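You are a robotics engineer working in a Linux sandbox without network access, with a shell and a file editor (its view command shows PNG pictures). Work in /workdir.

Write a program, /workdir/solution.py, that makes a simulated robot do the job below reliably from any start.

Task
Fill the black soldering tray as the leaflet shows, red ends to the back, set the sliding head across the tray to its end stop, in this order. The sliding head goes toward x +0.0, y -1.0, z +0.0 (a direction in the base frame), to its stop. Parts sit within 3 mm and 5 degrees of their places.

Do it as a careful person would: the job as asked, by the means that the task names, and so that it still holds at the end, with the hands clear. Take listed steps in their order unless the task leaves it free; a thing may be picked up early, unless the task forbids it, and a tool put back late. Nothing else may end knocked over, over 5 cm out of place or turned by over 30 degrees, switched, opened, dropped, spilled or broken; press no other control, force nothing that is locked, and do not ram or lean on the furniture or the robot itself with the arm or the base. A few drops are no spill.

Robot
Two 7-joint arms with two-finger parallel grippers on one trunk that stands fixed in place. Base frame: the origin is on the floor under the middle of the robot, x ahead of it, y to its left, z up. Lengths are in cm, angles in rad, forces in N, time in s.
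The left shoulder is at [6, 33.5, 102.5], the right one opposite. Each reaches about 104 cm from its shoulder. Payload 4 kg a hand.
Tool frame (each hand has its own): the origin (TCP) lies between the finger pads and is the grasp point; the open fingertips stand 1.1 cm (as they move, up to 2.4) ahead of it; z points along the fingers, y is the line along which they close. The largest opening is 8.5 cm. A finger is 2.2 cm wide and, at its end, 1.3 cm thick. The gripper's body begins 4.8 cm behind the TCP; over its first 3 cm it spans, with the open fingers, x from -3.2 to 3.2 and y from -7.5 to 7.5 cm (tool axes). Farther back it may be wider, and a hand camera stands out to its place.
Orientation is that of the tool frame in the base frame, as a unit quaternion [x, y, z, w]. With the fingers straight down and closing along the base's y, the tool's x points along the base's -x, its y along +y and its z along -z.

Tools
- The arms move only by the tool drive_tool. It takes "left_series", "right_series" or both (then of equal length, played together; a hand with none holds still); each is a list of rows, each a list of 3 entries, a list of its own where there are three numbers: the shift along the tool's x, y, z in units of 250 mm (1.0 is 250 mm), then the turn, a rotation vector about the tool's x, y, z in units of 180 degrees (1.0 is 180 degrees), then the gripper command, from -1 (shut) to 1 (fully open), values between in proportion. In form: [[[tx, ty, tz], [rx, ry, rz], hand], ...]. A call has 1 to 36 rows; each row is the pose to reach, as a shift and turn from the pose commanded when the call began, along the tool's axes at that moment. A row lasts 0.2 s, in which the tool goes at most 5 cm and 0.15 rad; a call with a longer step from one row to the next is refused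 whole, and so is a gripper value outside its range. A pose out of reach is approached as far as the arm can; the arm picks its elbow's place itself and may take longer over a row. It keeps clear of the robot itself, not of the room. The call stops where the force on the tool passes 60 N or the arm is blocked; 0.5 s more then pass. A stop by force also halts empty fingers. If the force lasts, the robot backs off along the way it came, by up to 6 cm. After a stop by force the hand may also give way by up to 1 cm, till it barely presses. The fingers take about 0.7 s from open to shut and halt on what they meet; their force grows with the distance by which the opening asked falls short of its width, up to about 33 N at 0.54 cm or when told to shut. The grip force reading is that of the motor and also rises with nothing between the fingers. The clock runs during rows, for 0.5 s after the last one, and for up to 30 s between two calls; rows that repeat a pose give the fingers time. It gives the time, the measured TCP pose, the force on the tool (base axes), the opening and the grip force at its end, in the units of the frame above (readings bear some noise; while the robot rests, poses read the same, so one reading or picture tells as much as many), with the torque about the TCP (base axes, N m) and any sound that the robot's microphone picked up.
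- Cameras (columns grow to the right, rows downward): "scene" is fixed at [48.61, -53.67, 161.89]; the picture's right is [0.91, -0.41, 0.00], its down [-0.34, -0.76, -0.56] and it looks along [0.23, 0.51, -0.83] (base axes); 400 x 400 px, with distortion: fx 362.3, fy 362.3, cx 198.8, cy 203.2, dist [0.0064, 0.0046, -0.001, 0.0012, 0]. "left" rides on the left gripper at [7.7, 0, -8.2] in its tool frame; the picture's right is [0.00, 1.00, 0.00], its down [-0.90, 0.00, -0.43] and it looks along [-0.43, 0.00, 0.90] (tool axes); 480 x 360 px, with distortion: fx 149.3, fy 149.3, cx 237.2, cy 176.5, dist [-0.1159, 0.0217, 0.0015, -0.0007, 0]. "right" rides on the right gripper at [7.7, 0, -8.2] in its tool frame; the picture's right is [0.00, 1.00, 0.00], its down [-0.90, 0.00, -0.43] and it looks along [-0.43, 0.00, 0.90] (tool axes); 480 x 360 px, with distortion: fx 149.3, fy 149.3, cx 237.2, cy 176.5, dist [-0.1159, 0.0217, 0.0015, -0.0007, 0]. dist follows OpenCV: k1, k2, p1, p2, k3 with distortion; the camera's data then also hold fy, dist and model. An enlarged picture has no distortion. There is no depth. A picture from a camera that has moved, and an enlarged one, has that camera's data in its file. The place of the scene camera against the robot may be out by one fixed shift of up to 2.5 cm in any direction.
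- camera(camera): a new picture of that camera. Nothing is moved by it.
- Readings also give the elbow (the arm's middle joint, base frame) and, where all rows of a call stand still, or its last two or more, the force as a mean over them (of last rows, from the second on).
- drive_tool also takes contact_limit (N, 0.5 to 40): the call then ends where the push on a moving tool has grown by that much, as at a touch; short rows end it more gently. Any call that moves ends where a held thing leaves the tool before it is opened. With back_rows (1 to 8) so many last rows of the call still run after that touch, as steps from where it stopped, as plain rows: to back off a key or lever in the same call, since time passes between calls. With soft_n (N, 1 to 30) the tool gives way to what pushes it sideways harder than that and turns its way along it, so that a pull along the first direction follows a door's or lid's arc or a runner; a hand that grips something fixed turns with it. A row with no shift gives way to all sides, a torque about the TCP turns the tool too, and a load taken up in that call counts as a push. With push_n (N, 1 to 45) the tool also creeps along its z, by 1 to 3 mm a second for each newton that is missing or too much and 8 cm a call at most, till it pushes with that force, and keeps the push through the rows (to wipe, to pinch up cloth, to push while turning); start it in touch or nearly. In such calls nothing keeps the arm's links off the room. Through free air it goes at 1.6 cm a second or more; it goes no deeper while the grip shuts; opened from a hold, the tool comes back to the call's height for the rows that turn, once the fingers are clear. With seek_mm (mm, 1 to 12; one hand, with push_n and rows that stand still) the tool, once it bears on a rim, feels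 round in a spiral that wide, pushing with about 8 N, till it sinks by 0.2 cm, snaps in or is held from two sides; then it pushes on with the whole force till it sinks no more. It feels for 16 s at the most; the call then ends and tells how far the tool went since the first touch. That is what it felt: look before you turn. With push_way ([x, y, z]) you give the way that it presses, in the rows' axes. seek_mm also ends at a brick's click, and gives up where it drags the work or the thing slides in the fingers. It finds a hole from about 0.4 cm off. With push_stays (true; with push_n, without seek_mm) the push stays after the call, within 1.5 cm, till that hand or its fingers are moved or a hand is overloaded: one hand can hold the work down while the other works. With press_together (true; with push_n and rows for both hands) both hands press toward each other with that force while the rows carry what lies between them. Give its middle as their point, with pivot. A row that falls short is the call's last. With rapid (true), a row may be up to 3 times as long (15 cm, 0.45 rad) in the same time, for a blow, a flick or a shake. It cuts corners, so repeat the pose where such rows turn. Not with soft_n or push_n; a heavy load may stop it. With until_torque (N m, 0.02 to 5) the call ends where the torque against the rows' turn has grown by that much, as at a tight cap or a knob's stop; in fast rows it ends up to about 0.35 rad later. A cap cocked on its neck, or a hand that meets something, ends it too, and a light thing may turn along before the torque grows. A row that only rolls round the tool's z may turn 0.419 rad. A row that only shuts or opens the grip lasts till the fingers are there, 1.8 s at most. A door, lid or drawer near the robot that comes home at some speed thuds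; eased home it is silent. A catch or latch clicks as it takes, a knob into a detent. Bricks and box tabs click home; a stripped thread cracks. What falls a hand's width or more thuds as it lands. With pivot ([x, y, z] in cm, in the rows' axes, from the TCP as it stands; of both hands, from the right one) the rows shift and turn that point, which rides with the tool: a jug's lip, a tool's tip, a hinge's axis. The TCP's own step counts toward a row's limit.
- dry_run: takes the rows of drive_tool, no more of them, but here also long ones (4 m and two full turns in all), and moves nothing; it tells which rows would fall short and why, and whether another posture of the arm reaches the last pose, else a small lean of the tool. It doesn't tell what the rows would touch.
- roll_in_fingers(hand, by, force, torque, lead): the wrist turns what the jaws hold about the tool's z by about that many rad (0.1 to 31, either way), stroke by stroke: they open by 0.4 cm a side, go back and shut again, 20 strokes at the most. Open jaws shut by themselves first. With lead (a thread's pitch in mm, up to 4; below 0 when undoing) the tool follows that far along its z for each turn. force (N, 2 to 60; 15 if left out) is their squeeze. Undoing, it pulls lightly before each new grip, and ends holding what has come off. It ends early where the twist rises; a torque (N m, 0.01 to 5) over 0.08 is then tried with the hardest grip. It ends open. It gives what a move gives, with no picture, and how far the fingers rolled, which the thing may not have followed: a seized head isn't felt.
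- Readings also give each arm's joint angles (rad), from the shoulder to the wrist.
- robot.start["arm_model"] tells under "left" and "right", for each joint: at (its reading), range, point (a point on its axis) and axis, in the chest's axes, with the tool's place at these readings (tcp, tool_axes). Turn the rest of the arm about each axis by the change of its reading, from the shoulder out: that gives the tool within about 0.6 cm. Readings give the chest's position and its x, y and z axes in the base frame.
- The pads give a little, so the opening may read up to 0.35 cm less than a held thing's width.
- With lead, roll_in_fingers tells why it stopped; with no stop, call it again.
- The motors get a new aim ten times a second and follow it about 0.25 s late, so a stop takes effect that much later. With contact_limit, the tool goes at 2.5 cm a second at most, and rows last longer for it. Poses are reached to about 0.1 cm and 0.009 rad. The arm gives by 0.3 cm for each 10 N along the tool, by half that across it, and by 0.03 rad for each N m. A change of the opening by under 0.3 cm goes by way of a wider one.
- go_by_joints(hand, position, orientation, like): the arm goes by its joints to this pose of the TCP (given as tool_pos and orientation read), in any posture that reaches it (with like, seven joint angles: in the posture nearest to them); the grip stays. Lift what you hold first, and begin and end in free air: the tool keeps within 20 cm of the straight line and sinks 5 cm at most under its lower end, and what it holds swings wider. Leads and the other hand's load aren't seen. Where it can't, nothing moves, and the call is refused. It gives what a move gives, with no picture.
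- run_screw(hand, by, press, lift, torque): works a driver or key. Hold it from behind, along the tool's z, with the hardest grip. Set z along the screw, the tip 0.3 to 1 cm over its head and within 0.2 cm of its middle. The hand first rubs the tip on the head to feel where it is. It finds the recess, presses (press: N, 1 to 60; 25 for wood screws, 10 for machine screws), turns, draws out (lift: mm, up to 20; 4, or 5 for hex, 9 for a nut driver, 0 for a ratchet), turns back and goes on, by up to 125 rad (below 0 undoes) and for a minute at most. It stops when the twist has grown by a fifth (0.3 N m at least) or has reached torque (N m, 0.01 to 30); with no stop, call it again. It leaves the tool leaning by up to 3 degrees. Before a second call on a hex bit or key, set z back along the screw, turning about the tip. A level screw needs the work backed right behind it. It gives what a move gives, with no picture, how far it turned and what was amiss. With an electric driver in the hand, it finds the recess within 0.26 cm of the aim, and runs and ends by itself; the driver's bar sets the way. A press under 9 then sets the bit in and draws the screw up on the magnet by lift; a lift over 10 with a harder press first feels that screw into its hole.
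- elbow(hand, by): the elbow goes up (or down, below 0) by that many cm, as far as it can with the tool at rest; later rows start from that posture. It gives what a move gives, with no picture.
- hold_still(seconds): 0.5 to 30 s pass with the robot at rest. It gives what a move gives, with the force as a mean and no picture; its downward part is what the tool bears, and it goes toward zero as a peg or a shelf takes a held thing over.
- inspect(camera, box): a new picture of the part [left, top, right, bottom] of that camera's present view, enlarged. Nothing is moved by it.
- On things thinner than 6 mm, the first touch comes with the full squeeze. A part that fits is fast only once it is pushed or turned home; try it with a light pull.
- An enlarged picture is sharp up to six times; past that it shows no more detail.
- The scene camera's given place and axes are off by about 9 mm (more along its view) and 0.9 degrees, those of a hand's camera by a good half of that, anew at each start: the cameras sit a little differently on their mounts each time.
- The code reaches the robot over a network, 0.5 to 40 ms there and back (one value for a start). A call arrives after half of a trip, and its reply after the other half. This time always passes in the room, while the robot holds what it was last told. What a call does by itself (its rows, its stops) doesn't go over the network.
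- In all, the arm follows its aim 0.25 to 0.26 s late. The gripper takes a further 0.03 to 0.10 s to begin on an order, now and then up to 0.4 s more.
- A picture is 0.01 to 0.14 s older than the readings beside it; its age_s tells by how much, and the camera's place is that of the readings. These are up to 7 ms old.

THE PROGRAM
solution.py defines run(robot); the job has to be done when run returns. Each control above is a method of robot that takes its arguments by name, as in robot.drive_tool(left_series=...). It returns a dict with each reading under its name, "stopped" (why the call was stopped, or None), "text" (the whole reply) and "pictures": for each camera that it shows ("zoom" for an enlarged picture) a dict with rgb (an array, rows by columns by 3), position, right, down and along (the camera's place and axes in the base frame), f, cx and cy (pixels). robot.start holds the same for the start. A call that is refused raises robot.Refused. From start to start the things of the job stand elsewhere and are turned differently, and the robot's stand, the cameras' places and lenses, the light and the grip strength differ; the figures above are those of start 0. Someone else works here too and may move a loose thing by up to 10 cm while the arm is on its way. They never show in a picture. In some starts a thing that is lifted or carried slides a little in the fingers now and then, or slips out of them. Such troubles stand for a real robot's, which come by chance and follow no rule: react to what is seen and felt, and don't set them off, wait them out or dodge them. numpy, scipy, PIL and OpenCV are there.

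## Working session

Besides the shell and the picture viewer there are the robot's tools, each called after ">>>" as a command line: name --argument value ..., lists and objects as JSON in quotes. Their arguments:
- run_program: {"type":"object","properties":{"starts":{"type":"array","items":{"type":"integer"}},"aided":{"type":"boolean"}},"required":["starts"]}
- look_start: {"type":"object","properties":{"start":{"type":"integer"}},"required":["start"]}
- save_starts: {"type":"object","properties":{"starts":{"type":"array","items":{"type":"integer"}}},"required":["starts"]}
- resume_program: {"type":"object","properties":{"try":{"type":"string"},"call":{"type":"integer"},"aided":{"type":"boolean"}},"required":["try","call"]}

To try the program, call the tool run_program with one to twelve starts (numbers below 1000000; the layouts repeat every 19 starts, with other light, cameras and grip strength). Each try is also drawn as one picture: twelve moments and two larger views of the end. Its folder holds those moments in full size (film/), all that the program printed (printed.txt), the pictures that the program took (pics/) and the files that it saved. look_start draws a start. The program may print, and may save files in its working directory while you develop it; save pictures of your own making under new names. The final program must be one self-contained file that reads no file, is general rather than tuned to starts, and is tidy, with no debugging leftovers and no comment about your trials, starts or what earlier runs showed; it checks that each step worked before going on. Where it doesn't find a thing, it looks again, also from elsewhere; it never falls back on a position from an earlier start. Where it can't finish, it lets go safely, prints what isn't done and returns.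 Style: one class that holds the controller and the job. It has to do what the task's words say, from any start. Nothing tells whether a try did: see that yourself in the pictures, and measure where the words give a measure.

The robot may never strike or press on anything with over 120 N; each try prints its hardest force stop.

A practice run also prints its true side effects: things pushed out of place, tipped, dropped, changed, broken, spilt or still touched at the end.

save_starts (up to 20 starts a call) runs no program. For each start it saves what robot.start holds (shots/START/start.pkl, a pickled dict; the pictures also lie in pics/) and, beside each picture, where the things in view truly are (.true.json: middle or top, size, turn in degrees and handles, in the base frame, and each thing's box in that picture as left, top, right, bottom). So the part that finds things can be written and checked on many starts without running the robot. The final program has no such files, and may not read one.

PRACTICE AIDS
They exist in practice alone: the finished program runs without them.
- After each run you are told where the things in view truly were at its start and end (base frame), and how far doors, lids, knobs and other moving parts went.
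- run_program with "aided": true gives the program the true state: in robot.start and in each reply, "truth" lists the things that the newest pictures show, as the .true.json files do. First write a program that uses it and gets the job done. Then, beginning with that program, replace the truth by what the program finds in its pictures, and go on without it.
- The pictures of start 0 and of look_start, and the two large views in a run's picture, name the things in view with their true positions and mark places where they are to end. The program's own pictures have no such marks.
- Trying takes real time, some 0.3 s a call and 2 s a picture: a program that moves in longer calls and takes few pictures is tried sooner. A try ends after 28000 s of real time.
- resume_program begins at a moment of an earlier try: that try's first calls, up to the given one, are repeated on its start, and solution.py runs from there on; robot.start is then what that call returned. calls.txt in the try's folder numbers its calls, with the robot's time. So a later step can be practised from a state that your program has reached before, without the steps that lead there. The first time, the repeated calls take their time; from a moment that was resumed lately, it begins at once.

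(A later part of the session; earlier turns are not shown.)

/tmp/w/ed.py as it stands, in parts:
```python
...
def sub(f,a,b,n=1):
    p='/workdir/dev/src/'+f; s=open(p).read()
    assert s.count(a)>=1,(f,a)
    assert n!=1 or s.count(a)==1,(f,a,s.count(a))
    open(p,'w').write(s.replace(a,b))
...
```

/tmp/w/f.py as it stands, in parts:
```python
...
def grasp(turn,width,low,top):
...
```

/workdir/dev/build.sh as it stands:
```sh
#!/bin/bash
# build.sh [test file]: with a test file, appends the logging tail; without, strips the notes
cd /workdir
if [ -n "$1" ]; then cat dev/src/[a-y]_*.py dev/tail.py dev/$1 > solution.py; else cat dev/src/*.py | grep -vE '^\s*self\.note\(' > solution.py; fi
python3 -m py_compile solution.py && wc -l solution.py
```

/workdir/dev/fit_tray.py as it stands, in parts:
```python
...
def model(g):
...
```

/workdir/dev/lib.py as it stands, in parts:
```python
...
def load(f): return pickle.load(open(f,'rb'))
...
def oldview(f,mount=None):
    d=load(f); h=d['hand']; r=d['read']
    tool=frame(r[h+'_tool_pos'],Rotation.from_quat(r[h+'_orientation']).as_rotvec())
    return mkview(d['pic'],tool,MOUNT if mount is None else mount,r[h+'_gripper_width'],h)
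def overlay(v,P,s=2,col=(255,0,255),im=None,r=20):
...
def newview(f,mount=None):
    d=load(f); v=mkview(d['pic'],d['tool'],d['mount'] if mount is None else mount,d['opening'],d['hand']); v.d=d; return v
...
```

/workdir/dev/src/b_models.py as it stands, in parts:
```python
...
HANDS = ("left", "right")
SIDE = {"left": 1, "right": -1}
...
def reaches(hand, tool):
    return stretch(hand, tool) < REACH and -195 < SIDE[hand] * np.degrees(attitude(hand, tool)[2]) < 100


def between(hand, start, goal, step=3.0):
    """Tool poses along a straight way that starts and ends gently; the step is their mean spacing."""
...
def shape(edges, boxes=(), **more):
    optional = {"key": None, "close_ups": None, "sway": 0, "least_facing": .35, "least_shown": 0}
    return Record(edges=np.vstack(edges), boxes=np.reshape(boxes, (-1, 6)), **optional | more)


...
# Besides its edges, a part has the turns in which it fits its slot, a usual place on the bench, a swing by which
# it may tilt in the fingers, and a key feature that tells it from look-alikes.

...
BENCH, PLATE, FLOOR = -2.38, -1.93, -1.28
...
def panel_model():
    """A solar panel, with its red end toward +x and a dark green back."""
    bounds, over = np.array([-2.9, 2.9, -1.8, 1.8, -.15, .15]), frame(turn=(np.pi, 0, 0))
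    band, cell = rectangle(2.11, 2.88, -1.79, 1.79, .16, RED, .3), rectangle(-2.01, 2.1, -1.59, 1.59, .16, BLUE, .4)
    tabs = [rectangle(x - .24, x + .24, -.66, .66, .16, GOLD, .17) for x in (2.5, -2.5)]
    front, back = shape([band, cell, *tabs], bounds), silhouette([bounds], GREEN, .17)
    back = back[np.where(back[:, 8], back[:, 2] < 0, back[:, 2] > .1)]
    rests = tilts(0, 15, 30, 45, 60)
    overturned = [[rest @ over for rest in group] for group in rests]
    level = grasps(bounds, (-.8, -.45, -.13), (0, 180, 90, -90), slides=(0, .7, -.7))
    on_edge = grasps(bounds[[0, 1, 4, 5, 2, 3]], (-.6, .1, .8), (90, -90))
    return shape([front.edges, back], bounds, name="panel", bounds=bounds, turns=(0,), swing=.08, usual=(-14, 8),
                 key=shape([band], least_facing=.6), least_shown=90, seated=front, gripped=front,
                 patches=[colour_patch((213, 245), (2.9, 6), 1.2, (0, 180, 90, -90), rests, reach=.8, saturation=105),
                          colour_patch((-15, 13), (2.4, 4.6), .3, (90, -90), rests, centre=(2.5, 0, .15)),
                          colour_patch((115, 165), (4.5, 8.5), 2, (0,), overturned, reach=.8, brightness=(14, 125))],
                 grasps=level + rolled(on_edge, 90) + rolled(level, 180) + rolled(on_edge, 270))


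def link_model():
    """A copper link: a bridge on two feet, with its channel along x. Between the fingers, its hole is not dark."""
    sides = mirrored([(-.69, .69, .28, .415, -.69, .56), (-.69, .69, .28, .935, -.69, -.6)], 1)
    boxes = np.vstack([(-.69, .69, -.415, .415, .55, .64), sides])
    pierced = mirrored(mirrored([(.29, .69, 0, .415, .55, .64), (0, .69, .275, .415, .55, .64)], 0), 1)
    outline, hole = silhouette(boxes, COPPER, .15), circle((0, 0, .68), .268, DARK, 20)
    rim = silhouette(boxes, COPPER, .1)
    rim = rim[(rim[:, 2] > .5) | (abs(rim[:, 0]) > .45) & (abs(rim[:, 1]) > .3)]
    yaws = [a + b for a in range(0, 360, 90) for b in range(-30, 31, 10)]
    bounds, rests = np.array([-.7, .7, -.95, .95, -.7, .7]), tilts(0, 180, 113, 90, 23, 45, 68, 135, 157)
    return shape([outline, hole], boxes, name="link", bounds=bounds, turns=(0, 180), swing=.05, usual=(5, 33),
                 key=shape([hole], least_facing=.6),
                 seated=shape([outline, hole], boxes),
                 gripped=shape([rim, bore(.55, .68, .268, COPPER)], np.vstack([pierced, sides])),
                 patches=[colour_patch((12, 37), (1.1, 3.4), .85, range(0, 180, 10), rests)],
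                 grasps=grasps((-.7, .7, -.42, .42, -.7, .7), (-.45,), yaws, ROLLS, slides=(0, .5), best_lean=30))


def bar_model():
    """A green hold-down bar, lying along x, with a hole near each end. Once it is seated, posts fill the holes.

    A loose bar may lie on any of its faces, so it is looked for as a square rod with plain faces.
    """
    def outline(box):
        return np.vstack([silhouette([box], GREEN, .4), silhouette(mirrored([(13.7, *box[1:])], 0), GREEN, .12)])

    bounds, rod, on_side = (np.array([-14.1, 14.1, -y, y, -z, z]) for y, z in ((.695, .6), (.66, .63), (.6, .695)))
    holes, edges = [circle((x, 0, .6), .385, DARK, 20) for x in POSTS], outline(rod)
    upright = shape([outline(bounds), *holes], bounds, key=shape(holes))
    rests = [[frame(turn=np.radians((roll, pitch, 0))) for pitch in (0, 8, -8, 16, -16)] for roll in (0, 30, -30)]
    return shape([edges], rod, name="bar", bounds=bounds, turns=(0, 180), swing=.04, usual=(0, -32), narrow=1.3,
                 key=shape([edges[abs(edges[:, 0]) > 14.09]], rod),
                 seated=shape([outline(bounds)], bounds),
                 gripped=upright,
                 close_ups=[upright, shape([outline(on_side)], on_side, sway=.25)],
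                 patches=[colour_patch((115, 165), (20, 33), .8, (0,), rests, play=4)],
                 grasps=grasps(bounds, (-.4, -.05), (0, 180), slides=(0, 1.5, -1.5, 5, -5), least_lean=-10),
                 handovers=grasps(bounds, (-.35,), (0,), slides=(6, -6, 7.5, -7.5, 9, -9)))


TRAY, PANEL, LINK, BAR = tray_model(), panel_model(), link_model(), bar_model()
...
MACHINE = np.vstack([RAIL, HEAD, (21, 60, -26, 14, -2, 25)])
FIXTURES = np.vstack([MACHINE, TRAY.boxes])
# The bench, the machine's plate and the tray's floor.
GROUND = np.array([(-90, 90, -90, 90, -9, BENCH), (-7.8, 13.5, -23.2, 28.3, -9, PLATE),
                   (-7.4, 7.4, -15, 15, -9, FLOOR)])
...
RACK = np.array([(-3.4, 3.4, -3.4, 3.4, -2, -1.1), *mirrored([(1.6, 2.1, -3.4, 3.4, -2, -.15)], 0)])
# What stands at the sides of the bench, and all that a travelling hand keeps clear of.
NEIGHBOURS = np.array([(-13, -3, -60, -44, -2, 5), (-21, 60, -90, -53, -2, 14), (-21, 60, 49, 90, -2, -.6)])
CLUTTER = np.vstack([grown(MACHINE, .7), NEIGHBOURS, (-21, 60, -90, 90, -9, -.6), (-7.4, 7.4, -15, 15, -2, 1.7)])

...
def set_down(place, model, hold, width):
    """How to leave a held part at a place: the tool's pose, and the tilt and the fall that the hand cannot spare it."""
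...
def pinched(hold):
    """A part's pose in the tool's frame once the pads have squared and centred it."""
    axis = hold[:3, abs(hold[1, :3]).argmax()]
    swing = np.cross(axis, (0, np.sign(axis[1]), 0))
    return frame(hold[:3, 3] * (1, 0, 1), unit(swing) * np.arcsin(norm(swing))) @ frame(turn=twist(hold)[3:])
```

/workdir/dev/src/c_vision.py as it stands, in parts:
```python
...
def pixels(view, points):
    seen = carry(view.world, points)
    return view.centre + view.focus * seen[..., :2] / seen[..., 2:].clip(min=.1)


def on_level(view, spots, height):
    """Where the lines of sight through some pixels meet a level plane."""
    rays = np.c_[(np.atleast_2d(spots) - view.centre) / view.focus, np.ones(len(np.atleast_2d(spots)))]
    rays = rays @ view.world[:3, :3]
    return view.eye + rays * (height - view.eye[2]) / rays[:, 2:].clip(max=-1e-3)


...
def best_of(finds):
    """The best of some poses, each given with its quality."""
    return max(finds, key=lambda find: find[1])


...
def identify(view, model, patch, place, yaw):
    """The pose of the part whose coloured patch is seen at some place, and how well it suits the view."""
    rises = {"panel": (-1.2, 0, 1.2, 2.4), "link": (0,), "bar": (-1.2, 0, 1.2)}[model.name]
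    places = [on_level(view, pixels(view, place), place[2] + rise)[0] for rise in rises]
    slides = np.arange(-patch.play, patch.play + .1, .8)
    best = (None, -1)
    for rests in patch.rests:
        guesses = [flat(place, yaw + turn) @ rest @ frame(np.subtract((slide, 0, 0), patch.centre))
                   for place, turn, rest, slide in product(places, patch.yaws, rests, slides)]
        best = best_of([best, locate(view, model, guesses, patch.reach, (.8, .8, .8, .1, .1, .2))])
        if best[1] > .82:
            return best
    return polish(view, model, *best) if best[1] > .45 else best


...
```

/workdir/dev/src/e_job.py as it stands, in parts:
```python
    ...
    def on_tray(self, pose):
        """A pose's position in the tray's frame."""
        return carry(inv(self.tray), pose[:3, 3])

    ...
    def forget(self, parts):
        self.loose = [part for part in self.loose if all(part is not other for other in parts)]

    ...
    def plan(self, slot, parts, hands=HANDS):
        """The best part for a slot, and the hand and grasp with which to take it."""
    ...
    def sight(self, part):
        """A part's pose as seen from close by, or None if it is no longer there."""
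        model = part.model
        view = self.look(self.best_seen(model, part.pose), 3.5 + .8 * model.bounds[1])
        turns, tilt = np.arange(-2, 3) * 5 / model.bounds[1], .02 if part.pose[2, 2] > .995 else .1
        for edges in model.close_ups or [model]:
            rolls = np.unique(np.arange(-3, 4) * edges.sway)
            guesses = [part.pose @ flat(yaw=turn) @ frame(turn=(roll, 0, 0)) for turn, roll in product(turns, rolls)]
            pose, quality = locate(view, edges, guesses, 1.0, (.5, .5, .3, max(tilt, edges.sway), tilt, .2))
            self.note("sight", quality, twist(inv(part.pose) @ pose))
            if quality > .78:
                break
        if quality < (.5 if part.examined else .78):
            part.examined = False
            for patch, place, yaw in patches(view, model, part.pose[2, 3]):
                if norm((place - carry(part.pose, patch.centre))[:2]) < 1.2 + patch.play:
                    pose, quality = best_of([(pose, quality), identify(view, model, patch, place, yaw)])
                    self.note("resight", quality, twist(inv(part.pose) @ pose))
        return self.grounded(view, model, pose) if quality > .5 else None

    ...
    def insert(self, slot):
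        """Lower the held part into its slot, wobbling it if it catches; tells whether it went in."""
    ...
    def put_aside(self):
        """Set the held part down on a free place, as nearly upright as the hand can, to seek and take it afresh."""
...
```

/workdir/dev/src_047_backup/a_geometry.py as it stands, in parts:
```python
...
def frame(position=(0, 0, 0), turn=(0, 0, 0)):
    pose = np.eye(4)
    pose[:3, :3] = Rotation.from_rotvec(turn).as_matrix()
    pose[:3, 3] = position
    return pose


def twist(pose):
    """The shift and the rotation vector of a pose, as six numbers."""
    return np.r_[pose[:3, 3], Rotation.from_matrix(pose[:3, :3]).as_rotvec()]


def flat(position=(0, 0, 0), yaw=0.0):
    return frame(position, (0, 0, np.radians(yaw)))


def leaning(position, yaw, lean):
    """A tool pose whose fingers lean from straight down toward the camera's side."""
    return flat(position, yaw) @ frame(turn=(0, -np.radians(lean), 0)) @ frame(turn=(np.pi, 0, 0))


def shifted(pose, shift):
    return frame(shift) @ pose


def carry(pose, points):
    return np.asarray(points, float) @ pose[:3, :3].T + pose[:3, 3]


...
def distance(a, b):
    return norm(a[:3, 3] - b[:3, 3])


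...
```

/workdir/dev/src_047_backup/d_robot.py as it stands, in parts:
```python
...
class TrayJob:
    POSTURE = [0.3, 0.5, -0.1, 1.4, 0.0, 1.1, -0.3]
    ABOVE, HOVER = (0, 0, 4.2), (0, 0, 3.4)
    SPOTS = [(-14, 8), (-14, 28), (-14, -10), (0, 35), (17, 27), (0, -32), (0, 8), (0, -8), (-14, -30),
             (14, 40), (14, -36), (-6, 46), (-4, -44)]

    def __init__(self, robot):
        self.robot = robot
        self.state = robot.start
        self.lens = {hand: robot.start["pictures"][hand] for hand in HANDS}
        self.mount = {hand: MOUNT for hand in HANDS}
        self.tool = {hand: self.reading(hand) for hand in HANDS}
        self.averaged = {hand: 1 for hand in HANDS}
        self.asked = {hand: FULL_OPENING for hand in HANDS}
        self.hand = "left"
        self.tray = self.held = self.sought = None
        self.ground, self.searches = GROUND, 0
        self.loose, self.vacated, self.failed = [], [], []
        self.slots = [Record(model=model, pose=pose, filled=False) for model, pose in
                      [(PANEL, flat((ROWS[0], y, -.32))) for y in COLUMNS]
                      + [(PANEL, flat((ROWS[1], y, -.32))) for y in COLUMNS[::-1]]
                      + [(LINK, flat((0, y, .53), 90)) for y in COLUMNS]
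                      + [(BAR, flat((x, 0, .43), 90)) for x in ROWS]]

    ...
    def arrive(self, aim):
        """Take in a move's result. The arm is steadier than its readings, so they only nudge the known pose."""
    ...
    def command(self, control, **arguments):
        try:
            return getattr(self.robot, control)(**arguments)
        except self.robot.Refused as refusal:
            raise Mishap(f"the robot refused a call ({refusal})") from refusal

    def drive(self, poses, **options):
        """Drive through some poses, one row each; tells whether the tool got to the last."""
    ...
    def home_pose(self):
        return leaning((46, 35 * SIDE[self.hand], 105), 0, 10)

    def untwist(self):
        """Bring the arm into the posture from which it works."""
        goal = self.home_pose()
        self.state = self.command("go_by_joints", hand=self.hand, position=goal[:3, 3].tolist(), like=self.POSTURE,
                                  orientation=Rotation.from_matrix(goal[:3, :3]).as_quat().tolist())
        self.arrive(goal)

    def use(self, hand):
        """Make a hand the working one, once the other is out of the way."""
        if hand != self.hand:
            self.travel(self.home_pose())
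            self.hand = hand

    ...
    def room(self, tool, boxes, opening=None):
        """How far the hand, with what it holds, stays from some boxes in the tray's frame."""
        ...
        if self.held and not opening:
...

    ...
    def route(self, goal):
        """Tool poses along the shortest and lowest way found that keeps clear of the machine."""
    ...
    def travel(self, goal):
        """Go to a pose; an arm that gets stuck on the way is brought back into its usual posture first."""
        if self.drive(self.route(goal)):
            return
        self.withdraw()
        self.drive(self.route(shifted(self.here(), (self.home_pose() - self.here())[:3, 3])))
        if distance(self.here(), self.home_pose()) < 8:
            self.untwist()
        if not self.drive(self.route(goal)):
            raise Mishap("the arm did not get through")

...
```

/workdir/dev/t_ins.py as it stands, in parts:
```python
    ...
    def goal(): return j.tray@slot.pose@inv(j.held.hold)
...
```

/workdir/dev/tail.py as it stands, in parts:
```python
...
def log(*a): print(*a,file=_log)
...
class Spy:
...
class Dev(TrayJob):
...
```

```bash
cd /workdir; cat > /tmp/w/e61.py <<'E'
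import sys; sys.path.insert(0,'/tmp/w')
from ed import *
sub('c_vision.py','''    rises = {"panel": (-1.2, 0, 1.2, 2.4), "link": (0,), "bar": (-1.2, 0, 1.2)}[model.name]
    places = [on_level(view, pixels(view, place), place[2] + rise)[0] for rise in rises]
''','''    places = [on_level(view, pixels(view, place), place[2] + rise)[0] for rise in model.rises]
''')
sub('b_models.py','''least_shown=90, seated=front, gripped=front,
''','''least_shown=80, rises=(-1.2, 0, 1.2, 2.4),
                 seated=front,
                 gripped=front,
''')
sub('b_models.py','''                 key=shape([hole], least_facing=.6),
''','''                 key=shape([hole], least_facing=.6), rises=(0,),
''')
sub('b_models.py','''> 14.09]], rod),
''','''> 14.09]], rod), rises=(-1.2, 0, 1.2),
''')
sub('b_models.py','''# it may tilt in the fingers, and a key feature that tells it from look-alikes.''','''# it may tilt in the fingers, a key feature that tells it from look-alikes, and the heights at which it is sought.''')
E
python3 /tmp/w/e61.py; cat > /tmp/w/s9.py <<'E'
exec(open('/workdir/dev/lib.py').read())
import glob,re
class J(TrayJob):
    def __init__(s): pass
    def note(s,*a): s.notes.append((a[0],round(a[1],2)))
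    def look(s,*a): return s.v
    def here(s): return s.v.tool
def test(run,k,pose):
    v=newview(f'/workdir/runs/{run}/v{k:03d}.pkl'); v.screens.append((v.d['tray'],MACHINE))
    j=J(); j.v=v; j.notes=[]; j.tray=v.d['tray']; j.ground=GROUND
    p=j.sight(Record(model=PANEL,pose=pose,examined=False))
    return j.notes,None if p is None else twist(inv(pose)@p)
for ls in (0,70,80,90):
    PANEL.least_shown=ls
    for k in (86,88,90,92): print(ls,k,*test('047_start22',k,flat((55.05,1.56,75.5),181)))
E
python3 /tmp/w/s9.py
```

```text
0 86 [('sight', np.float64(0.75)), ('resight', np.float64(0.78)), ('resight', np.float64(0.78))] [ 0.06  -0.054 -0.098 -0.006 -0.107 -0.001]
0 88 [('sight', np.float64(0.74)), ('resight', np.float64(0.75)), ('resight', np.float64(0.77))] [ 4.769 -0.186 -0.791 -0.644 -0.412 -3.034]
0 90 [('sight', np.float64(0.75)), ('resight', np.float64(0.76)), ('resight', np.float64(0.81))] [ 4.807 -0.082 -0.633  0.384  0.006  3.114]
0 92 [('sight', np.float64(0.76)), ('resight', np.float64(0.76)), ('resight', np.float64(0.76))] [-0.088 -0.045  0.119  0.001  0.012 -0.005]
70 86 [('sight', np.float64(0.75)), ('resight', np.float64(0.78)), ('resight', np.float64(0.78))] [ 0.06  -0.054 -0.098 -0.006 -0.107 -0.001]
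70 88 [('sight', np.float64(0.74)), ('resight', np.float64(0.75)), ('resight', np.float64(0.77))] [ 4.769 -0.186 -0.791 -0.644 -0.412 -3.034]
70 90 [('sight', np.float64(0.75)), ('resight', np.float64(0.76)), ('resight', np.float64(0.81))] [ 4.807 -0.082 -0.633  0.384  0.006  3.114]
70 92 [('sight', np.float64(0.76)), ('resight', np.float64(0.76)), ('resight', np.float64(0.76))] [-0.088 -0.045  0.119  0.001  0.012 -0.005]
80 86 [('sight', np.float64(0.75)), ('resight', np.float64(0.78)), ('resight', np.float64(0.78))] [ 0.06  -0.054 -0.098 -0.006 -0.107 -0.001]
80 88 [('sight', np.float64(0.74)), ('resight', np.float64(0.75)), ('resight', np.float64(0.75))] [-0.    -0.047  0.052 -0.002  0.011 -0.006]
80 90 [('sight', np.float64(0.75)), ('resight', np.float64(0.76)), ('resight', np.float64(0.76))] [-0.053 -0.063  0.053 -0.001  0.005 -0.003]
80 92 [('sight', np.float64(0.76)), ('resight', np.float64(0.76)), ('resight', np.float64(0.79))] [-0.024 -0.052 -0.037 -0.004 -0.103 -0.001]
90 86 [('sight', np.float64(0.75)), ('resight', np.float64(0.78)), ('resight', np.float64(0.78))] [ 0.06  -0.054 -0.098 -0.006 -0.107 -0.001]
90 88 [('sight', np.float64(0.74)), ('resight', np.float64(0.75)), ('resight', np.float64(0.79))] [ 0.076 -0.047 -0.055 -0.01  -0.103 -0.006]
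90 90 [('sight', np.float64(0.75)), ('resight', np.float64(0.76)), ('resight', np.float64(0.76))] [-0.053 -0.063  0.053 -0.001  0.005 -0.003]
90 92 [('sight', np.float64(0.76)), ('resight', np.float64(0.76)), ('resight', np.float64(0.79))] [-0.024 -0.052 -0.037 -0.004 -0.103 -0.001]
```

```bash
cd /workdir; cat > /tmp/w/e62.py <<'E'
import sys; sys.path.insert(0,'/tmp/w')
from ed import *
sub('e_job.py','''                    pose, quality = best_of([(pose, quality), identify(view, model, patch, place, yaw)])
''','''                    other, fitting = identify(view, model, patch, place, yaw)
                    pose, quality = best_of([(pose, quality), (other, fitting - .03 * distance(other, part.pose))])
''')
between('d_robot.py','    def untwist(self):','    def use(self, hand):','''    def is_twisted(self):
        """Whether the wrist has swung round, so that it is bent the wrong way."""
        return abs(self.state[f"{self.hand}_joint angles"][4]) > 1.6

    def swing(self, goal):
        """Go to a pose by the joints, into the posture from which the arm works."""
        self.state = self.command("go_by_joints", hand=self.hand, position=goal[:3, 3].tolist(), like=self.POSTURE,
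                                  orientation=Rotation.from_matrix(goal[:3, :3]).as_quat().tolist())
        self.arrive(goal)

    def untwist(self):
        """Bring the arm home in its usual posture; a twisted wrist has to be stretched out on the way."""
        for lean in (90, 80, 100, 65):
            if self.is_twisted():
                with suppress(Mishap):
                    self.swing(leaning((70, 35 * SIDE[self.hand], 90 + lean / 2), 0, lean))
        self.swing(self.home_pose())

''')
sub('d_robot.py','''        """Go to a pose; an arm that gets stuck on the way is brought back into its usual posture first."""
        if self.drive(self.route(goal)):
            return
''','''        """Go to a pose; an arm that is twisted or gets stuck is brought back into its usual posture first."""
        if (self.held or not self.is_twisted()) and self.drive(self.route(goal)):
            return
''')
sub('b_models.py','''FIXTURES = np.vstack([MACHINE, TRAY.boxes])
''','')
sub('b_models.py','''# What stands at the sides of the bench, and all that a travelling hand keeps clear of.
''','''# What stands at the sides of the bench, and all that a grasping and a travelling hand keep clear of.
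''')
sub('b_models.py','''CLUTTER = np''','''FIXTURES = np.vstack([MACHINE, NEIGHBOURS[:2], TRAY.boxes])
CLUTTER = np''')
E
python3 /tmp/w/e62.py; grep -n FIXTURES dev/src/*; python3 /tmp/w/s9.py | head -4
cat > dev/t_x.py <<'E'
def run(robot):
    spy=Spy(robot); spy.start=dict(robot.start,pictures={h:None for h in HANDS}); j=Dev(spy)
    for j.hand in HANDS:
        print(j.hand,j.state[j.hand+'_joint angles'],j.state[j.hand+'_tool_pos'])
        if j.is_twisted():
            try: j.untwist()
            except Mishap as m: print(m)
            print(j.state[j.hand+'_joint angles'])
    print(open('log.txt').read())
E
dev/build.sh t_x.py; grep -n 'q=\[[^]]*, -[23]\.[0-9], -1\.[0-9], [^,]*\]' runs/045_start31/log.txt | cut -c1-150 | head -5
```

```text
dev/src/b_models.py:279:FIXTURES = np.vstack([MACHINE, NEIGHBOURS[:2], TRAY.boxes])
dev/src/e_job.py:147:        return min(gap(carry(inv(pose), points), boxes) for pose, boxes in [(self.tray, FIXTURES), *others])
0 86 [('sight', np.float64(0.75)), ('resight', np.float64(0.78)), ('resight', np.float64(0.78))] [ 0.06  -0.054 -0.098 -0.006 -0.107 -0.001]
0 88 [('sight', np.float64(0.74)), ('resight', np.float64(0.75)), ('resight', np.float64(0.75))] [-0.    -0.047  0.052 -0.002  0.011 -0.006]
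0 90 [('sight', np.float64(0.75)), ('resight', np.float64(0.76)), ('resight', np.float64(0.76))] [-0.053 -0.063  0.053 -0.001  0.005 -0.003]
0 92 [('sight', np.float64(0.76)), ('resight', np.float64(0.76)), ('resight', np.float64(0.76))] [-0.088 -0.045  0.119  0.001  0.012 -0.005]
1638 solution.py
1430:  [960] t=1773.7 drive l n=14 p=[52.05, 3.46, 92.72] F=[1.8, -0.1, 1.1] w=8.52 g=0.0 q=[0.7, 0.6, -0.1, 1.5, -2.6, -1.0, 1.6]  
1434:  [963] t=1777.2 drive l n=13 p=[45.9, 34.96, 104.8] F=[0.0, -0.5, 0.3] w=8.52 g=0.0 q=[-0.8, 0.2, -0.9, 1.7, -3.0, -1.1, 3.0]  
1438:  [967] t=1786.5 drive l n=15 p=[65.92, 3.46, 92.91] F=[-0.2, -0.5, 0.4] w=8.52 g=0.0 q=[0.4, 0.9, -0.6, 1.0, -2.3, -1.3, 1.7]  
1440:  [969] t=1790.1 drive l n=15 p=[45.91, 34.96, 104.94] F=[-0.6, -0.4, -0.7] w=8.52 g=0.1 q=[-1.1, 0.4, -1.4, 1.7, -2.7, -1.2, 2.7]  
1446:  [974] t=1800.2 drive l n=10 p=[52.08, 23.52, 92.8] F=[-0.1, 0.2, 0.0] w=8.52 g=0.1 q=[-0.2, 0.5, -0.9, 1.9, -2.2, -1.0, 1.5]  
```

>>> resume_program --try "047_start23" --call 178 --aided true

```text
start 23: the program ran to its end; ended at 433 s after 4 calls; force stops 0; side effects: st panel7 is still touched; picture: runs/049_start23/film.png
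truly, at the start (base frame, cm): red-ended solar panel middle [54.5, 27.0, 75.5], turned -178.0 degrees; red-ended solar panel middle [54.7, 20.3, 75.5], turned -176.0 degrees; red-ended solar panel middle [54.9, 13.6, 75.5], turned 3.0 degrees; red-ended solar panel middle [55.1, 6.9, 75.5], turned -179.0 degrees; red-ended solar panel middle [55.3, 0.2, 75.5], turned 1.0 degrees; red-ended solar panel middle [55.5, -6.5, 75.5], turned -178.0 degrees; red-ended solar panel middle [55.7, -13.2, 75.5], turned 180.0 degrees; red-ended solar panel middle [56.0, -19.9, 75.5], turned 2.0 degrees; copper link middle [66.4, 29.6, 74.7], turned 8.0 degrees; copper link middle [61.3, 33.0, 74.7], turned 11.0 degrees; copper link middle [85.9, 31.7, 74.7], turned -33.0 degrees; copper link middle [90.4, 29.6, 74.7], turned 17.0 degrees; hold-down bar middle [68.9, -28.8, 74.6], turned 6.0 degrees; hold-down bar middle [72.7, -39.9, 74.6], turned -6.0 degrees; sliding head middle [76.1, 21.0, 85.6], slid to 0.0 (shut 0.0, open 41.0); red test lead middle [59.5, 47.8, 74.3]
truly, at the end (base frame, cm): red-ended solar panel middle [54.5, 27.0, 75.5], turned -178.0 degrees; red-ended solar panel middle [54.7, 20.3, 75.5], turned -176.0 degrees; red-ended solar panel middle [54.9, 13.6, 75.5], turned 3.0 degrees; red-ended solar panel middle [69.9, 10.0, 76.5], turned -156.0 degrees; red-ended solar panel middle [55.3, 0.2, 75.5], turned 1.0 degrees; red-ended solar panel middle [66.3, -20.5, 74.7], turned 142.0 degrees; red-ended solar panel middle [55.7, -13.2, 75.5], turned 180.0 degrees; red-ended solar panel middle [46.5, -35.0, 103.3], turned 180.0 degrees; copper link middle [66.4, 29.6, 74.7], turned 8.0 degrees; copper link middle [61.3, 33.0, 74.7], turned 11.0 degrees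; copper link middle [85.9, 31.7, 74.7], turned -33.0 degrees; copper link middle [90.4, 29.6, 74.7], turned 17.0 degrees; hold-down bar middle [68.9, -28.8, 74.6], turned 6.0 degrees; hold-down bar middle [72.7, -39.9, 74.6], turned -6.0 degrees; sliding head middle [76.1, 19.4, 85.6], slid to 1.58 (shut 0.0, open 41.0); new brush middle [62.5, -48.0, 76.3], turned -90.0 degrees
truly, parts that move: sliding head slides from 0 (shut) to 410 (open) mm: 0 at the start, 0 to 15.8 on the way, 15.8 at the end
left [-0.73, 0.079, -0.356, 2.178, -1.007, 1.267, 0.433] [37.84, 18.56, 107.18]
right [0.941, 0.857, 2.047, 1.784, 2.222, -1.693, -2.056] [45.76, -35.21, 105.01]
[-0.101, 0.108, -0.045, 1.749, -0.007, 1.11, 0.056]
REFUSED go_by_joints it found no way there; nothing moved
REFUSED go_by_joints it found no way there; nothing moved
  [1] t=427.6 go_by r n=0 p=[69.9, -35.13, 140.0] F=[-0.1, 0.7, -0.7] w=3.59 g=23.9 q=[-0.1, 0.1, -0.1, 1.8, 0.1, -0.5, -0.1]  
  [2] t=433.0 go_by r n=0 p=[45.99, -35.06, 104.91] F=[0.3, -0.6, 0.7] w=3.59 g=23.8 q=[-0.1, 0.1, -0.0, 1.7, -0.0, 1.1, 0.1]
```

```bash
cd /workdir; cat > /tmp/w/e63.py <<'E'
import sys; sys.path.insert(0,'/tmp/w')
from ed import *
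between('d_robot.py','    def swing(self, goal):','    def use(self, hand):','''    def swing(self, goal, bend):
        """Go to a pose by the joints, into the posture from which the arm works, with the wrist bent about so far."""
        self.state = self.command("go_by_joints", hand=self.hand, position=goal[:3, 3].tolist(),
                                  orientation=Rotation.from_matrix(goal[:3, :3]).as_quat().tolist(),
                                  like=[0.3, 0.5, -0.1, 1.4, 0.0, bend, -0.3])
        self.arrive(goal)

    def untwist(self):
        """Bring the arm home in its usual posture; a twisted wrist has to be stretched out on the way."""
        for lean in (90, 100, 80, 110, 70, 60):
            if self.is_twisted():
                with suppress(Mishap):
                    self.swing(leaning((70, 35 * SIDE[self.hand], 90 + lean / 2), 0, lean), (75 - lean) / 60)
        self.swing(self.home_pose(), 1.1)

''')
sub('d_robot.py','''    POSTURE = [0.3, 0.5, -0.1, 1.4, 0.0, 1.1, -0.3]
''','')
E
python3 /tmp/w/e63.py
cat > dev/t_x.py <<'E'
def run(robot):
    j=Dev(Spy(robot)); rng=np.random.default_rng(1)
    j.tray=flat((70.5,-2,80))
    for j.hand in HANDS: j.untwist()
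    for hand in HANDS:
        j.use(hand); s=SIDE[hand]
        for k in range(14):
            try:
                for _ in range(2):
                    while 1:
                        tool=leaning(carry(j.tray,(rng.uniform(-16,3),s*rng.uniform(-10,12),rng.uniform(3,6.5))),rng.uniform(-190,90)*s,rng.choice([-1,1])*rng.uniform(40,56))
                        if reaches(hand,tool) and j.room(tool,CLUTTER)>1.1: break
                    j.travel(tool)
                j.travel(leaning((58,5*s,90),0,10))
                log('# END',j.is_twisted())
            except Mishap as m: log('# MISHAP',m)
E
dev/build.sh t_x.py
```

```text
1645 solution.py
```

>>> run_program --starts '[21]' --aided true

```text
start 21: the program ran to its end; ended at 659 s after 123 calls; force stops 0; side effects: none; picture: runs/050_start21/film.png
truly, at the start (base frame, cm): red-ended solar panel middle [57.7, 30.0, 75.5], turned 177.0 degrees; red-ended solar panel middle [57.3, 23.3, 75.5], turned 179.0 degrees; red-ended solar panel middle [56.9, 16.6, 75.5], turned -2.0 degrees; red-ended solar panel middle [56.6, 9.9, 75.5], turned 176.0 degrees; red-ended solar panel middle [56.2, 3.2, 75.5], turned -4.0 degrees; red-ended solar panel middle [55.8, -3.5, 75.5], turned 177.0 degrees; red-ended solar panel middle [55.4, -10.2, 75.5], turned 175.0 degrees; red-ended solar panel middle [55.0, -16.8, 75.5], turned -3.0 degrees; copper link middle [66.0, 29.7, 74.7], turned 7.0 degrees; copper link middle [89.3, 23.2, 74.7], turned -11.0 degrees; copper link middle [93.0, 19.5, 74.7], turned -8.0 degrees; hold-down bar middle [71.8, -29.1, 74.6], turned 5.0 degrees; hold-down bar middle [64.3, -37.8, 74.6], turned -4.0 degrees; sliding head middle [76.1, 21.0, 85.6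], slid to 0.0 (shut 0.0, open 41.0); long panel board middle [56.4, 6.6, 74.7], turned -93.0 degrees; red test lead middle [59.5, 47.8, 74.3]
truly, at the end (base frame, cm): red-ended solar panel middle [57.7, 30.0, 75.5], turned 177.0 degrees; red-ended solar panel middle [57.3, 23.3, 75.5], turned 179.0 degrees; red-ended solar panel middle [56.9, 16.6, 75.5], turned -2.0 degrees; red-ended solar panel middle [56.6, 9.9, 75.5], turned 176.0 degrees; red-ended solar panel middle [56.2, 3.2, 75.5], turned -4.0 degrees; red-ended solar panel middle [55.8, -3.5, 75.5], turned 177.0 degrees; red-ended solar panel middle [55.4, -10.2, 75.5], turned 175.0 degrees; red-ended solar panel middle [55.0, -16.8, 75.5], turned -3.0 degrees; copper link middle [66.0, 29.7, 74.7], turned 7.0 degrees; copper link middle [89.3, 23.2, 74.7], turned -11.0 degrees; copper link middle [93.0, 19.5, 74.7], turned -8.0 degrees; hold-down bar middle [71.8, -29.1, 74.6], turned 5.0 degrees; hold-down bar middle [64.3, -37.8, 74.6], turned -4.0 degrees; sliding head middle [76.1, 21.0, 85.6], slid to 0.0 (shut 0.0, open 41.0); long panel board middle [56.4, 6.6, 74.7], turned -93.0 degrees; red test lead middle [59.5, 47.8, 74.3]
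truly, parts that move: sliding head slides from 0 (shut) to 410 (open) mm: 0 at the start, 0 to 0 on the way, 0 at the end
```

```bash
cd /workdir; grep -E -B1 'REFUSED|go_by|MISHAP|TEXT' runs/050_start21/log.txt | sed -E 's/F=.* q=/q=/' | cut -c1-170 | head -70; grep -c 'END True' runs/050_start21/log.txt
```

```text
  [1] t=8.3 go_by l n=0 p=[45.85, 35.05, 104.95] q=[-0.1, 0.1, 0.0, 1.8, -0.0, 1.1, 0.1]  
  [2] t=15.7 go_by r n=0 p=[46.09, -34.92, 105.09] q=[-0.1, 0.1, -0.0, 1.7, -0.0, 1.1, 0.1]  
--
  [6] t=31.1 drive l n=18 p=[45.98, 34.87, 104.98] q=[0.4, -0.3, 0.4, 2.5, 2.8, -0.0, 0.5]  
  [7] t=39.2 go_by l n=0 p=[69.9, 34.98, 134.95] q=[0.0, 0.1, 0.1, 1.8, 0.3, -0.3, -0.2]  
  [8] t=44.0 go_by l n=0 p=[46.09, 34.93, 105.04] q=[-0.1, 0.1, 0.0, 1.7, -0.0, 1.1, 0.1]  
--
  [18] t=91.2 drive l n=17 p=[45.99, 35.08, 105.0] q=[-1.2, 0.3, -0.7, 1.9, 2.4, -1.2, -1.1]  
  [19] t=98.4 go_by l n=0 p=[69.92, 34.93, 135.04] q=[-0.1, 0.1, -0.1, 1.8, 0.2, -0.3, -0.2]  
  [20] t=103.3 go_by l n=0 p=[45.98, 35.07, 105.09] q=[-0.0, 0.1, 0.0, 1.8, -0.0, 1.1, 0.1]  
--
  [44] t=230.9 drive l n=16 p=[45.95, 34.95, 105.03] q=[0.7, -0.3, 0.7, 2.4, 0.9, 0.2, 2.4]  
  [45] t=238.2 go_by l n=0 p=[45.98, 34.95, 105.05] q=[0.0, 0.1, 0.1, 1.8, -0.0, 1.1, 0.1]  
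--
  [51] t=262.6 drive l n=15 p=[46.01, 34.89, 105.01] q=[0.3, -0.2, 0.4, 2.5, 2.7, 0.0, 0.5]  
  [52] t=270.3 go_by l n=0 p=[70.01, 35.09, 134.87] q=[0.0, 0.1, 0.1, 1.8, 0.3, -0.3, -0.2]  
  [53] t=275.1 go_by l n=0 p=[46.09, 35.05, 105.05] q=[-0.0, 0.1, 0.0, 1.7, -0.0, 1.1, 0.1]  
--
  [63] t=324.9 drive l n=15 p=[45.99, 35.09, 105.04] q=[-0.2, -0.2, -0.2, 2.3, 0.2, 0.3, 2.8]  
  [64] t=333.4 go_by l n=0 p=[46.01, 35.05, 104.95] q=[-0.0, 0.1, 0.0, 1.7, -0.0, 1.1, 0.1]  
0
```

```bash
cd /workdir; ls runs/047_start21/state*; cat > /tmp/w/d1.py <<'E'
import os; os.environ['OMP_NUM_THREADS']='1'; os.environ['OPENBLAS_NUM_THREADS']='1'
exec(open('/workdir/dev/lib.py').read())
class Stop(Exception): pass
class J(TrayJob):
    def note(s,*a): s.last=a
    def travel(s,g): s.route(g); raise Stop
def mk(f):
    d=load(f); r=Record(start={'pictures':d['lens'],**{h+'_tool_pos':(0,0,0) for h in HANDS},**{h+'_orientation':(0,0,0,1) for h in HANDS},**{h+'_gripper_width':4 for h in HANDS}})
    s=J(r); M=dict(panel=PANEL,link=LINK,bar=BAR)
    for k in('mount','tool','averaged','asked','hand','tray','ground','failed'): setattr(s,k,d[k])
    for k in('loose','vacated'): setattr(s,k,[Record(model=M[a],pose=b,examined=False) for a,b in d[k]])
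    return s
def case(k):
    rng=np.random.default_rng(k); s=mk(sorted(glob.glob(f'/workdir/runs/047_start{21+k%4}/state*.pkl'))[0])
    where=k//4%3
    if where==0: p=(rng.uniform(-4,4),rng.uniform(-11,11),.3); tl=rng.uniform(0,25)
    elif where==1: p=(rng.uniform(-4,4),rng.choice([-1,1])*rng.uniform(18.5,20),PLATE+.15); tl=0
    else: p=(rng.uniform(-14,-13),rng.uniform(-20,20),-.5); tl=rng.uniform(0,10)
    pose=s.tray@flat(p,rng.uniform(0,360))@frame(turn=(0,np.radians(tl),0))@flat(yaw=rng.uniform(0,360))@frame(turn=(np.pi,0,0))
    s.loose=[q for q in s.loose if distance(q.pose,pose)>7]
    part=Record(model=PANEL,pose=pose,examined=False); s.loose.append(part)
    t0=time.time(); plan=s.plan(s.slots[0],[part])
    if not plan: return f'{k} {np.round(p,1)} no plan'
    s.hand=plan.hand; tool=pose@plan.grasp.tool; s.tool[s.hand]=shifted(tool,plan.way); s.forget([part]); s.vacated.append(part)
    s.state[s.hand+'_gripper_width']=plan.grasp.width; s.asked[s.hand]=0
    s.held=Record(model=PANEL,width=plan.grasp.width,hold=pinched(inv(plan.grasp.tool)))
    _,tilt,fall=set_down(frame(),PANEL,s.held.hold,plan.grasp.width)
    out=f'{k} {np.round(p,1)} {plan.hand[0]} c{plan.cost:.0f} room {plan.room:.2f} w{plan.grasp.width:.1f} lean {np.degrees(np.arcsin(tool[2,0])):.0f} tilt {tilt:.0f} fall {fall:.1f} '
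    try: s.put_aside()
    except Stop: out+=f'OK {s.on_tray(frame(s.last[1])).round()} {s.last[3]:.0f} {s.last[5]}'
    except Mishap as m: out+=str(m)
    return out+f' {time.time()-t0:.1f}s'
if __name__=='__main__':
    from multiprocessing import Pool
    for o in Pool(2).map(case,range(36),1): print(o)
E
time python3 /tmp/w/d1.py
```

```text
runs/047_start21/state87.pkl
0 [ 1.1 -5.1  0.3] r c27 room 0.59 w3.6 lean 50 tilt 80 fall 0.0 there is no free place on the bench 28.3s
1 [0.1 9.9 0.3] l c24 room 0.90 w3.6 lean 19 tilt 110 fall 0.0 there is no free place on the bench 17.8s
2 [-1.9 -4.4  0.3] r c34 room 0.26 w3.6 lean 33 tilt 80 fall 0.0 there is no free place on the bench 15.4s
3 [-3.3 -5.8  0.3] r c32 room 0.22 w5.8 lean 22 tilt 95 fall 0.0 there is no free place on the bench 27.7s
4 [ 3.5 20.  -1.8] l c40 room -0.01 w3.6 lean 50 tilt 80 fall 0.0 OK [-6. 38.  1.] 80 [  43.  -25. -120.] 7.5s
5 [  2.4 -19.3  -1.8] r c28 room 0.90 w3.6 lean 35 tilt 95 fall 0.0 there is no free place on the bench 7.1s
6 [ 0.3 19.1 -1.8] l c37 room 0.13 w5.8 lean 45 tilt 85 fall 0.5 there is no free place on the bench 8.2s
7 [ 1.  19.7 -1.8] no plan
8 [-13.7  19.5  -0.5] l c23 room 0.90 w5.8 lean 53 tilt 75 fall 0.0 OK [-6. 38. -1.] 75 [  43.  -25. -120.] 14.6s
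9 [-13.1  -8.5  -0.5] l c25 room 0.90 w5.8 lean 44 tilt 80 fall 0.0 there is no free place on the bench 15.3s
10 [-13.  -11.7  -0.5] l c24 room 0.90 w5.8 lean 49 tilt 80 fall 0.0 there is no free place on the bench 23.5s
11 [-13.9  -0.   -0.5] l c23 room 0.90 w3.6 lean 46 tilt 80 fall 0.0 there is no free place on the bench 23.0s
12 [-2.   9.8  0.3] r c29 room 0.59 w5.8 lean 46 tilt 80 fall 0.0 there is no free place on the bench 26.1s
13 [2.9 7.8 0.3] l c34 room 0.23 w3.6 lean 23 tilt 125 fall 0.0 there is no free place on the bench 10.7s
14 [ 2.6 -3.1  0.3] l c25 room 0.80 w3.6 lean 28 tilt 90 fall 0.0 there is no free place on the bench 11.3s
15 [1.5 6.9 0.3] l c28 room 0.71 w5.8 lean 16 tilt 110 fall 0.0 there is no free place on the bench 17.5s
16 [ 0.5 18.6 -1.8] l c29 room 0.89 w5.8 lean -35 tilt 95 fall 0.0 OK [-6. 38. -1.] 95 [ 43. -25.  60.] 13.6s
17 [  2.8 -19.3  -1.8] r c28 room 0.81 w3.6 lean 50 tilt 80 fall 0.0 there is no free place on the bench 8.4s
18 [ -0.8 -18.9  -1.8] r c27 room 0.90 w5.8 lean 50 tilt 80 fall 0.0 there is no free place on the bench 8.5s
19 [ -0.6 -18.9  -1.8] r c29 room 0.90 w3.6 lean 25 tilt 105 fall 0.0 there is no free place on the bench 5.9s
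20 [-13.7  -1.6  -0.5] l c24 room 0.90 w5.8 lean 51 tilt 80 fall 0.0 there is no free place on the bench 18.5s
21 [-13.2   4.2  -0.5] l c23 room 0.90 w5.8 lean 45 tilt 80 fall 0.0 there is no free place on the bench 22.3s
22 [-13.6 -12.   -0.5] l c24 room 0.90 w3.6 lean 51 tilt 80 fall 0.0 there is no free place on the bench 16.3s
23 [-13.3   5.7  -0.5] l c23 room 0.90 w5.8 lean 54 tilt 75 fall 0.0 there is no free place on the bench 23.5s
24 [-1.4 -2.1  0.3] l c30 room 0.23 w3.6 lean 53 tilt 90 fall 0.0 OK [-6. 38.  1.] 90 [  43.  -25. -120.] 31.3s
25 [ -2.7 -11.    0.3] r c31 room 0.33 w5.8 lean 50 tilt 80 fall 0.0 there is no free place on the bench 21.4s
26 [-0.1 -5.8  0.3] l c25 room 0.82 w5.8 lean 48 tilt 80 fall 0.0 there is no free place on the bench 33.9s
27 [ 1.6 -4.1  0.3] l c27 room 0.59 w3.6 lean 43 tilt 90 fall 0.0 OK [-6. 34.  1.] 90 [  43.  -25. -120.] 35.8s
28 [  2.8 -19.6  -1.8] r c26 room 0.90 w3.6 lean 50 tilt 80 fall 0.0 there is no free place on the bench 8.7s
29 [-3.6 19.3 -1.8] l c28 room 0.72 w3.6 lean 50 tilt 80 fall 0.0 OK [-6. 38.  1.] 80 [  43.  -25. -120.] 13.2s
30 [-2.1 18.6 -1.8] l c36 room 0.31 w5.8 lean -30 tilt 100 fall 0.4 there is no free place on the bench 8.6s
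31 [  3.2 -19.5  -1.8] r c26 room 0.90 w3.6 lean 50 tilt 80 fall 0.0 there is no free place on the bench 6.8s
32 [-13.8   2.9  -0.5] l c23 room 0.90 w3.6 lean 51 tilt 80 fall 0.0 OK [-6. 38.  1.] 80 [  43.  -25. -120.] 24.9s
33 [-13.6   2.7  -0.5] l c23 room 0.90 w5.8 lean 45 tilt 80 fall 0.0 there is no free place on the bench 29.2s
34 [-14.   14.9  -0.5] l c23 room 0.90 w3.6 lean 52 tilt 80 fall 0.0 there is no free place on the bench 17.7s
35 [-13.7  -1.7  -0.5] l c24 room 0.90 w3.6 lean 42 tilt 80 fall 0.0 there is no free place on the bench 22.2s
real	5m27.990s
user	9m59.523s
sys	0m26.543s
```

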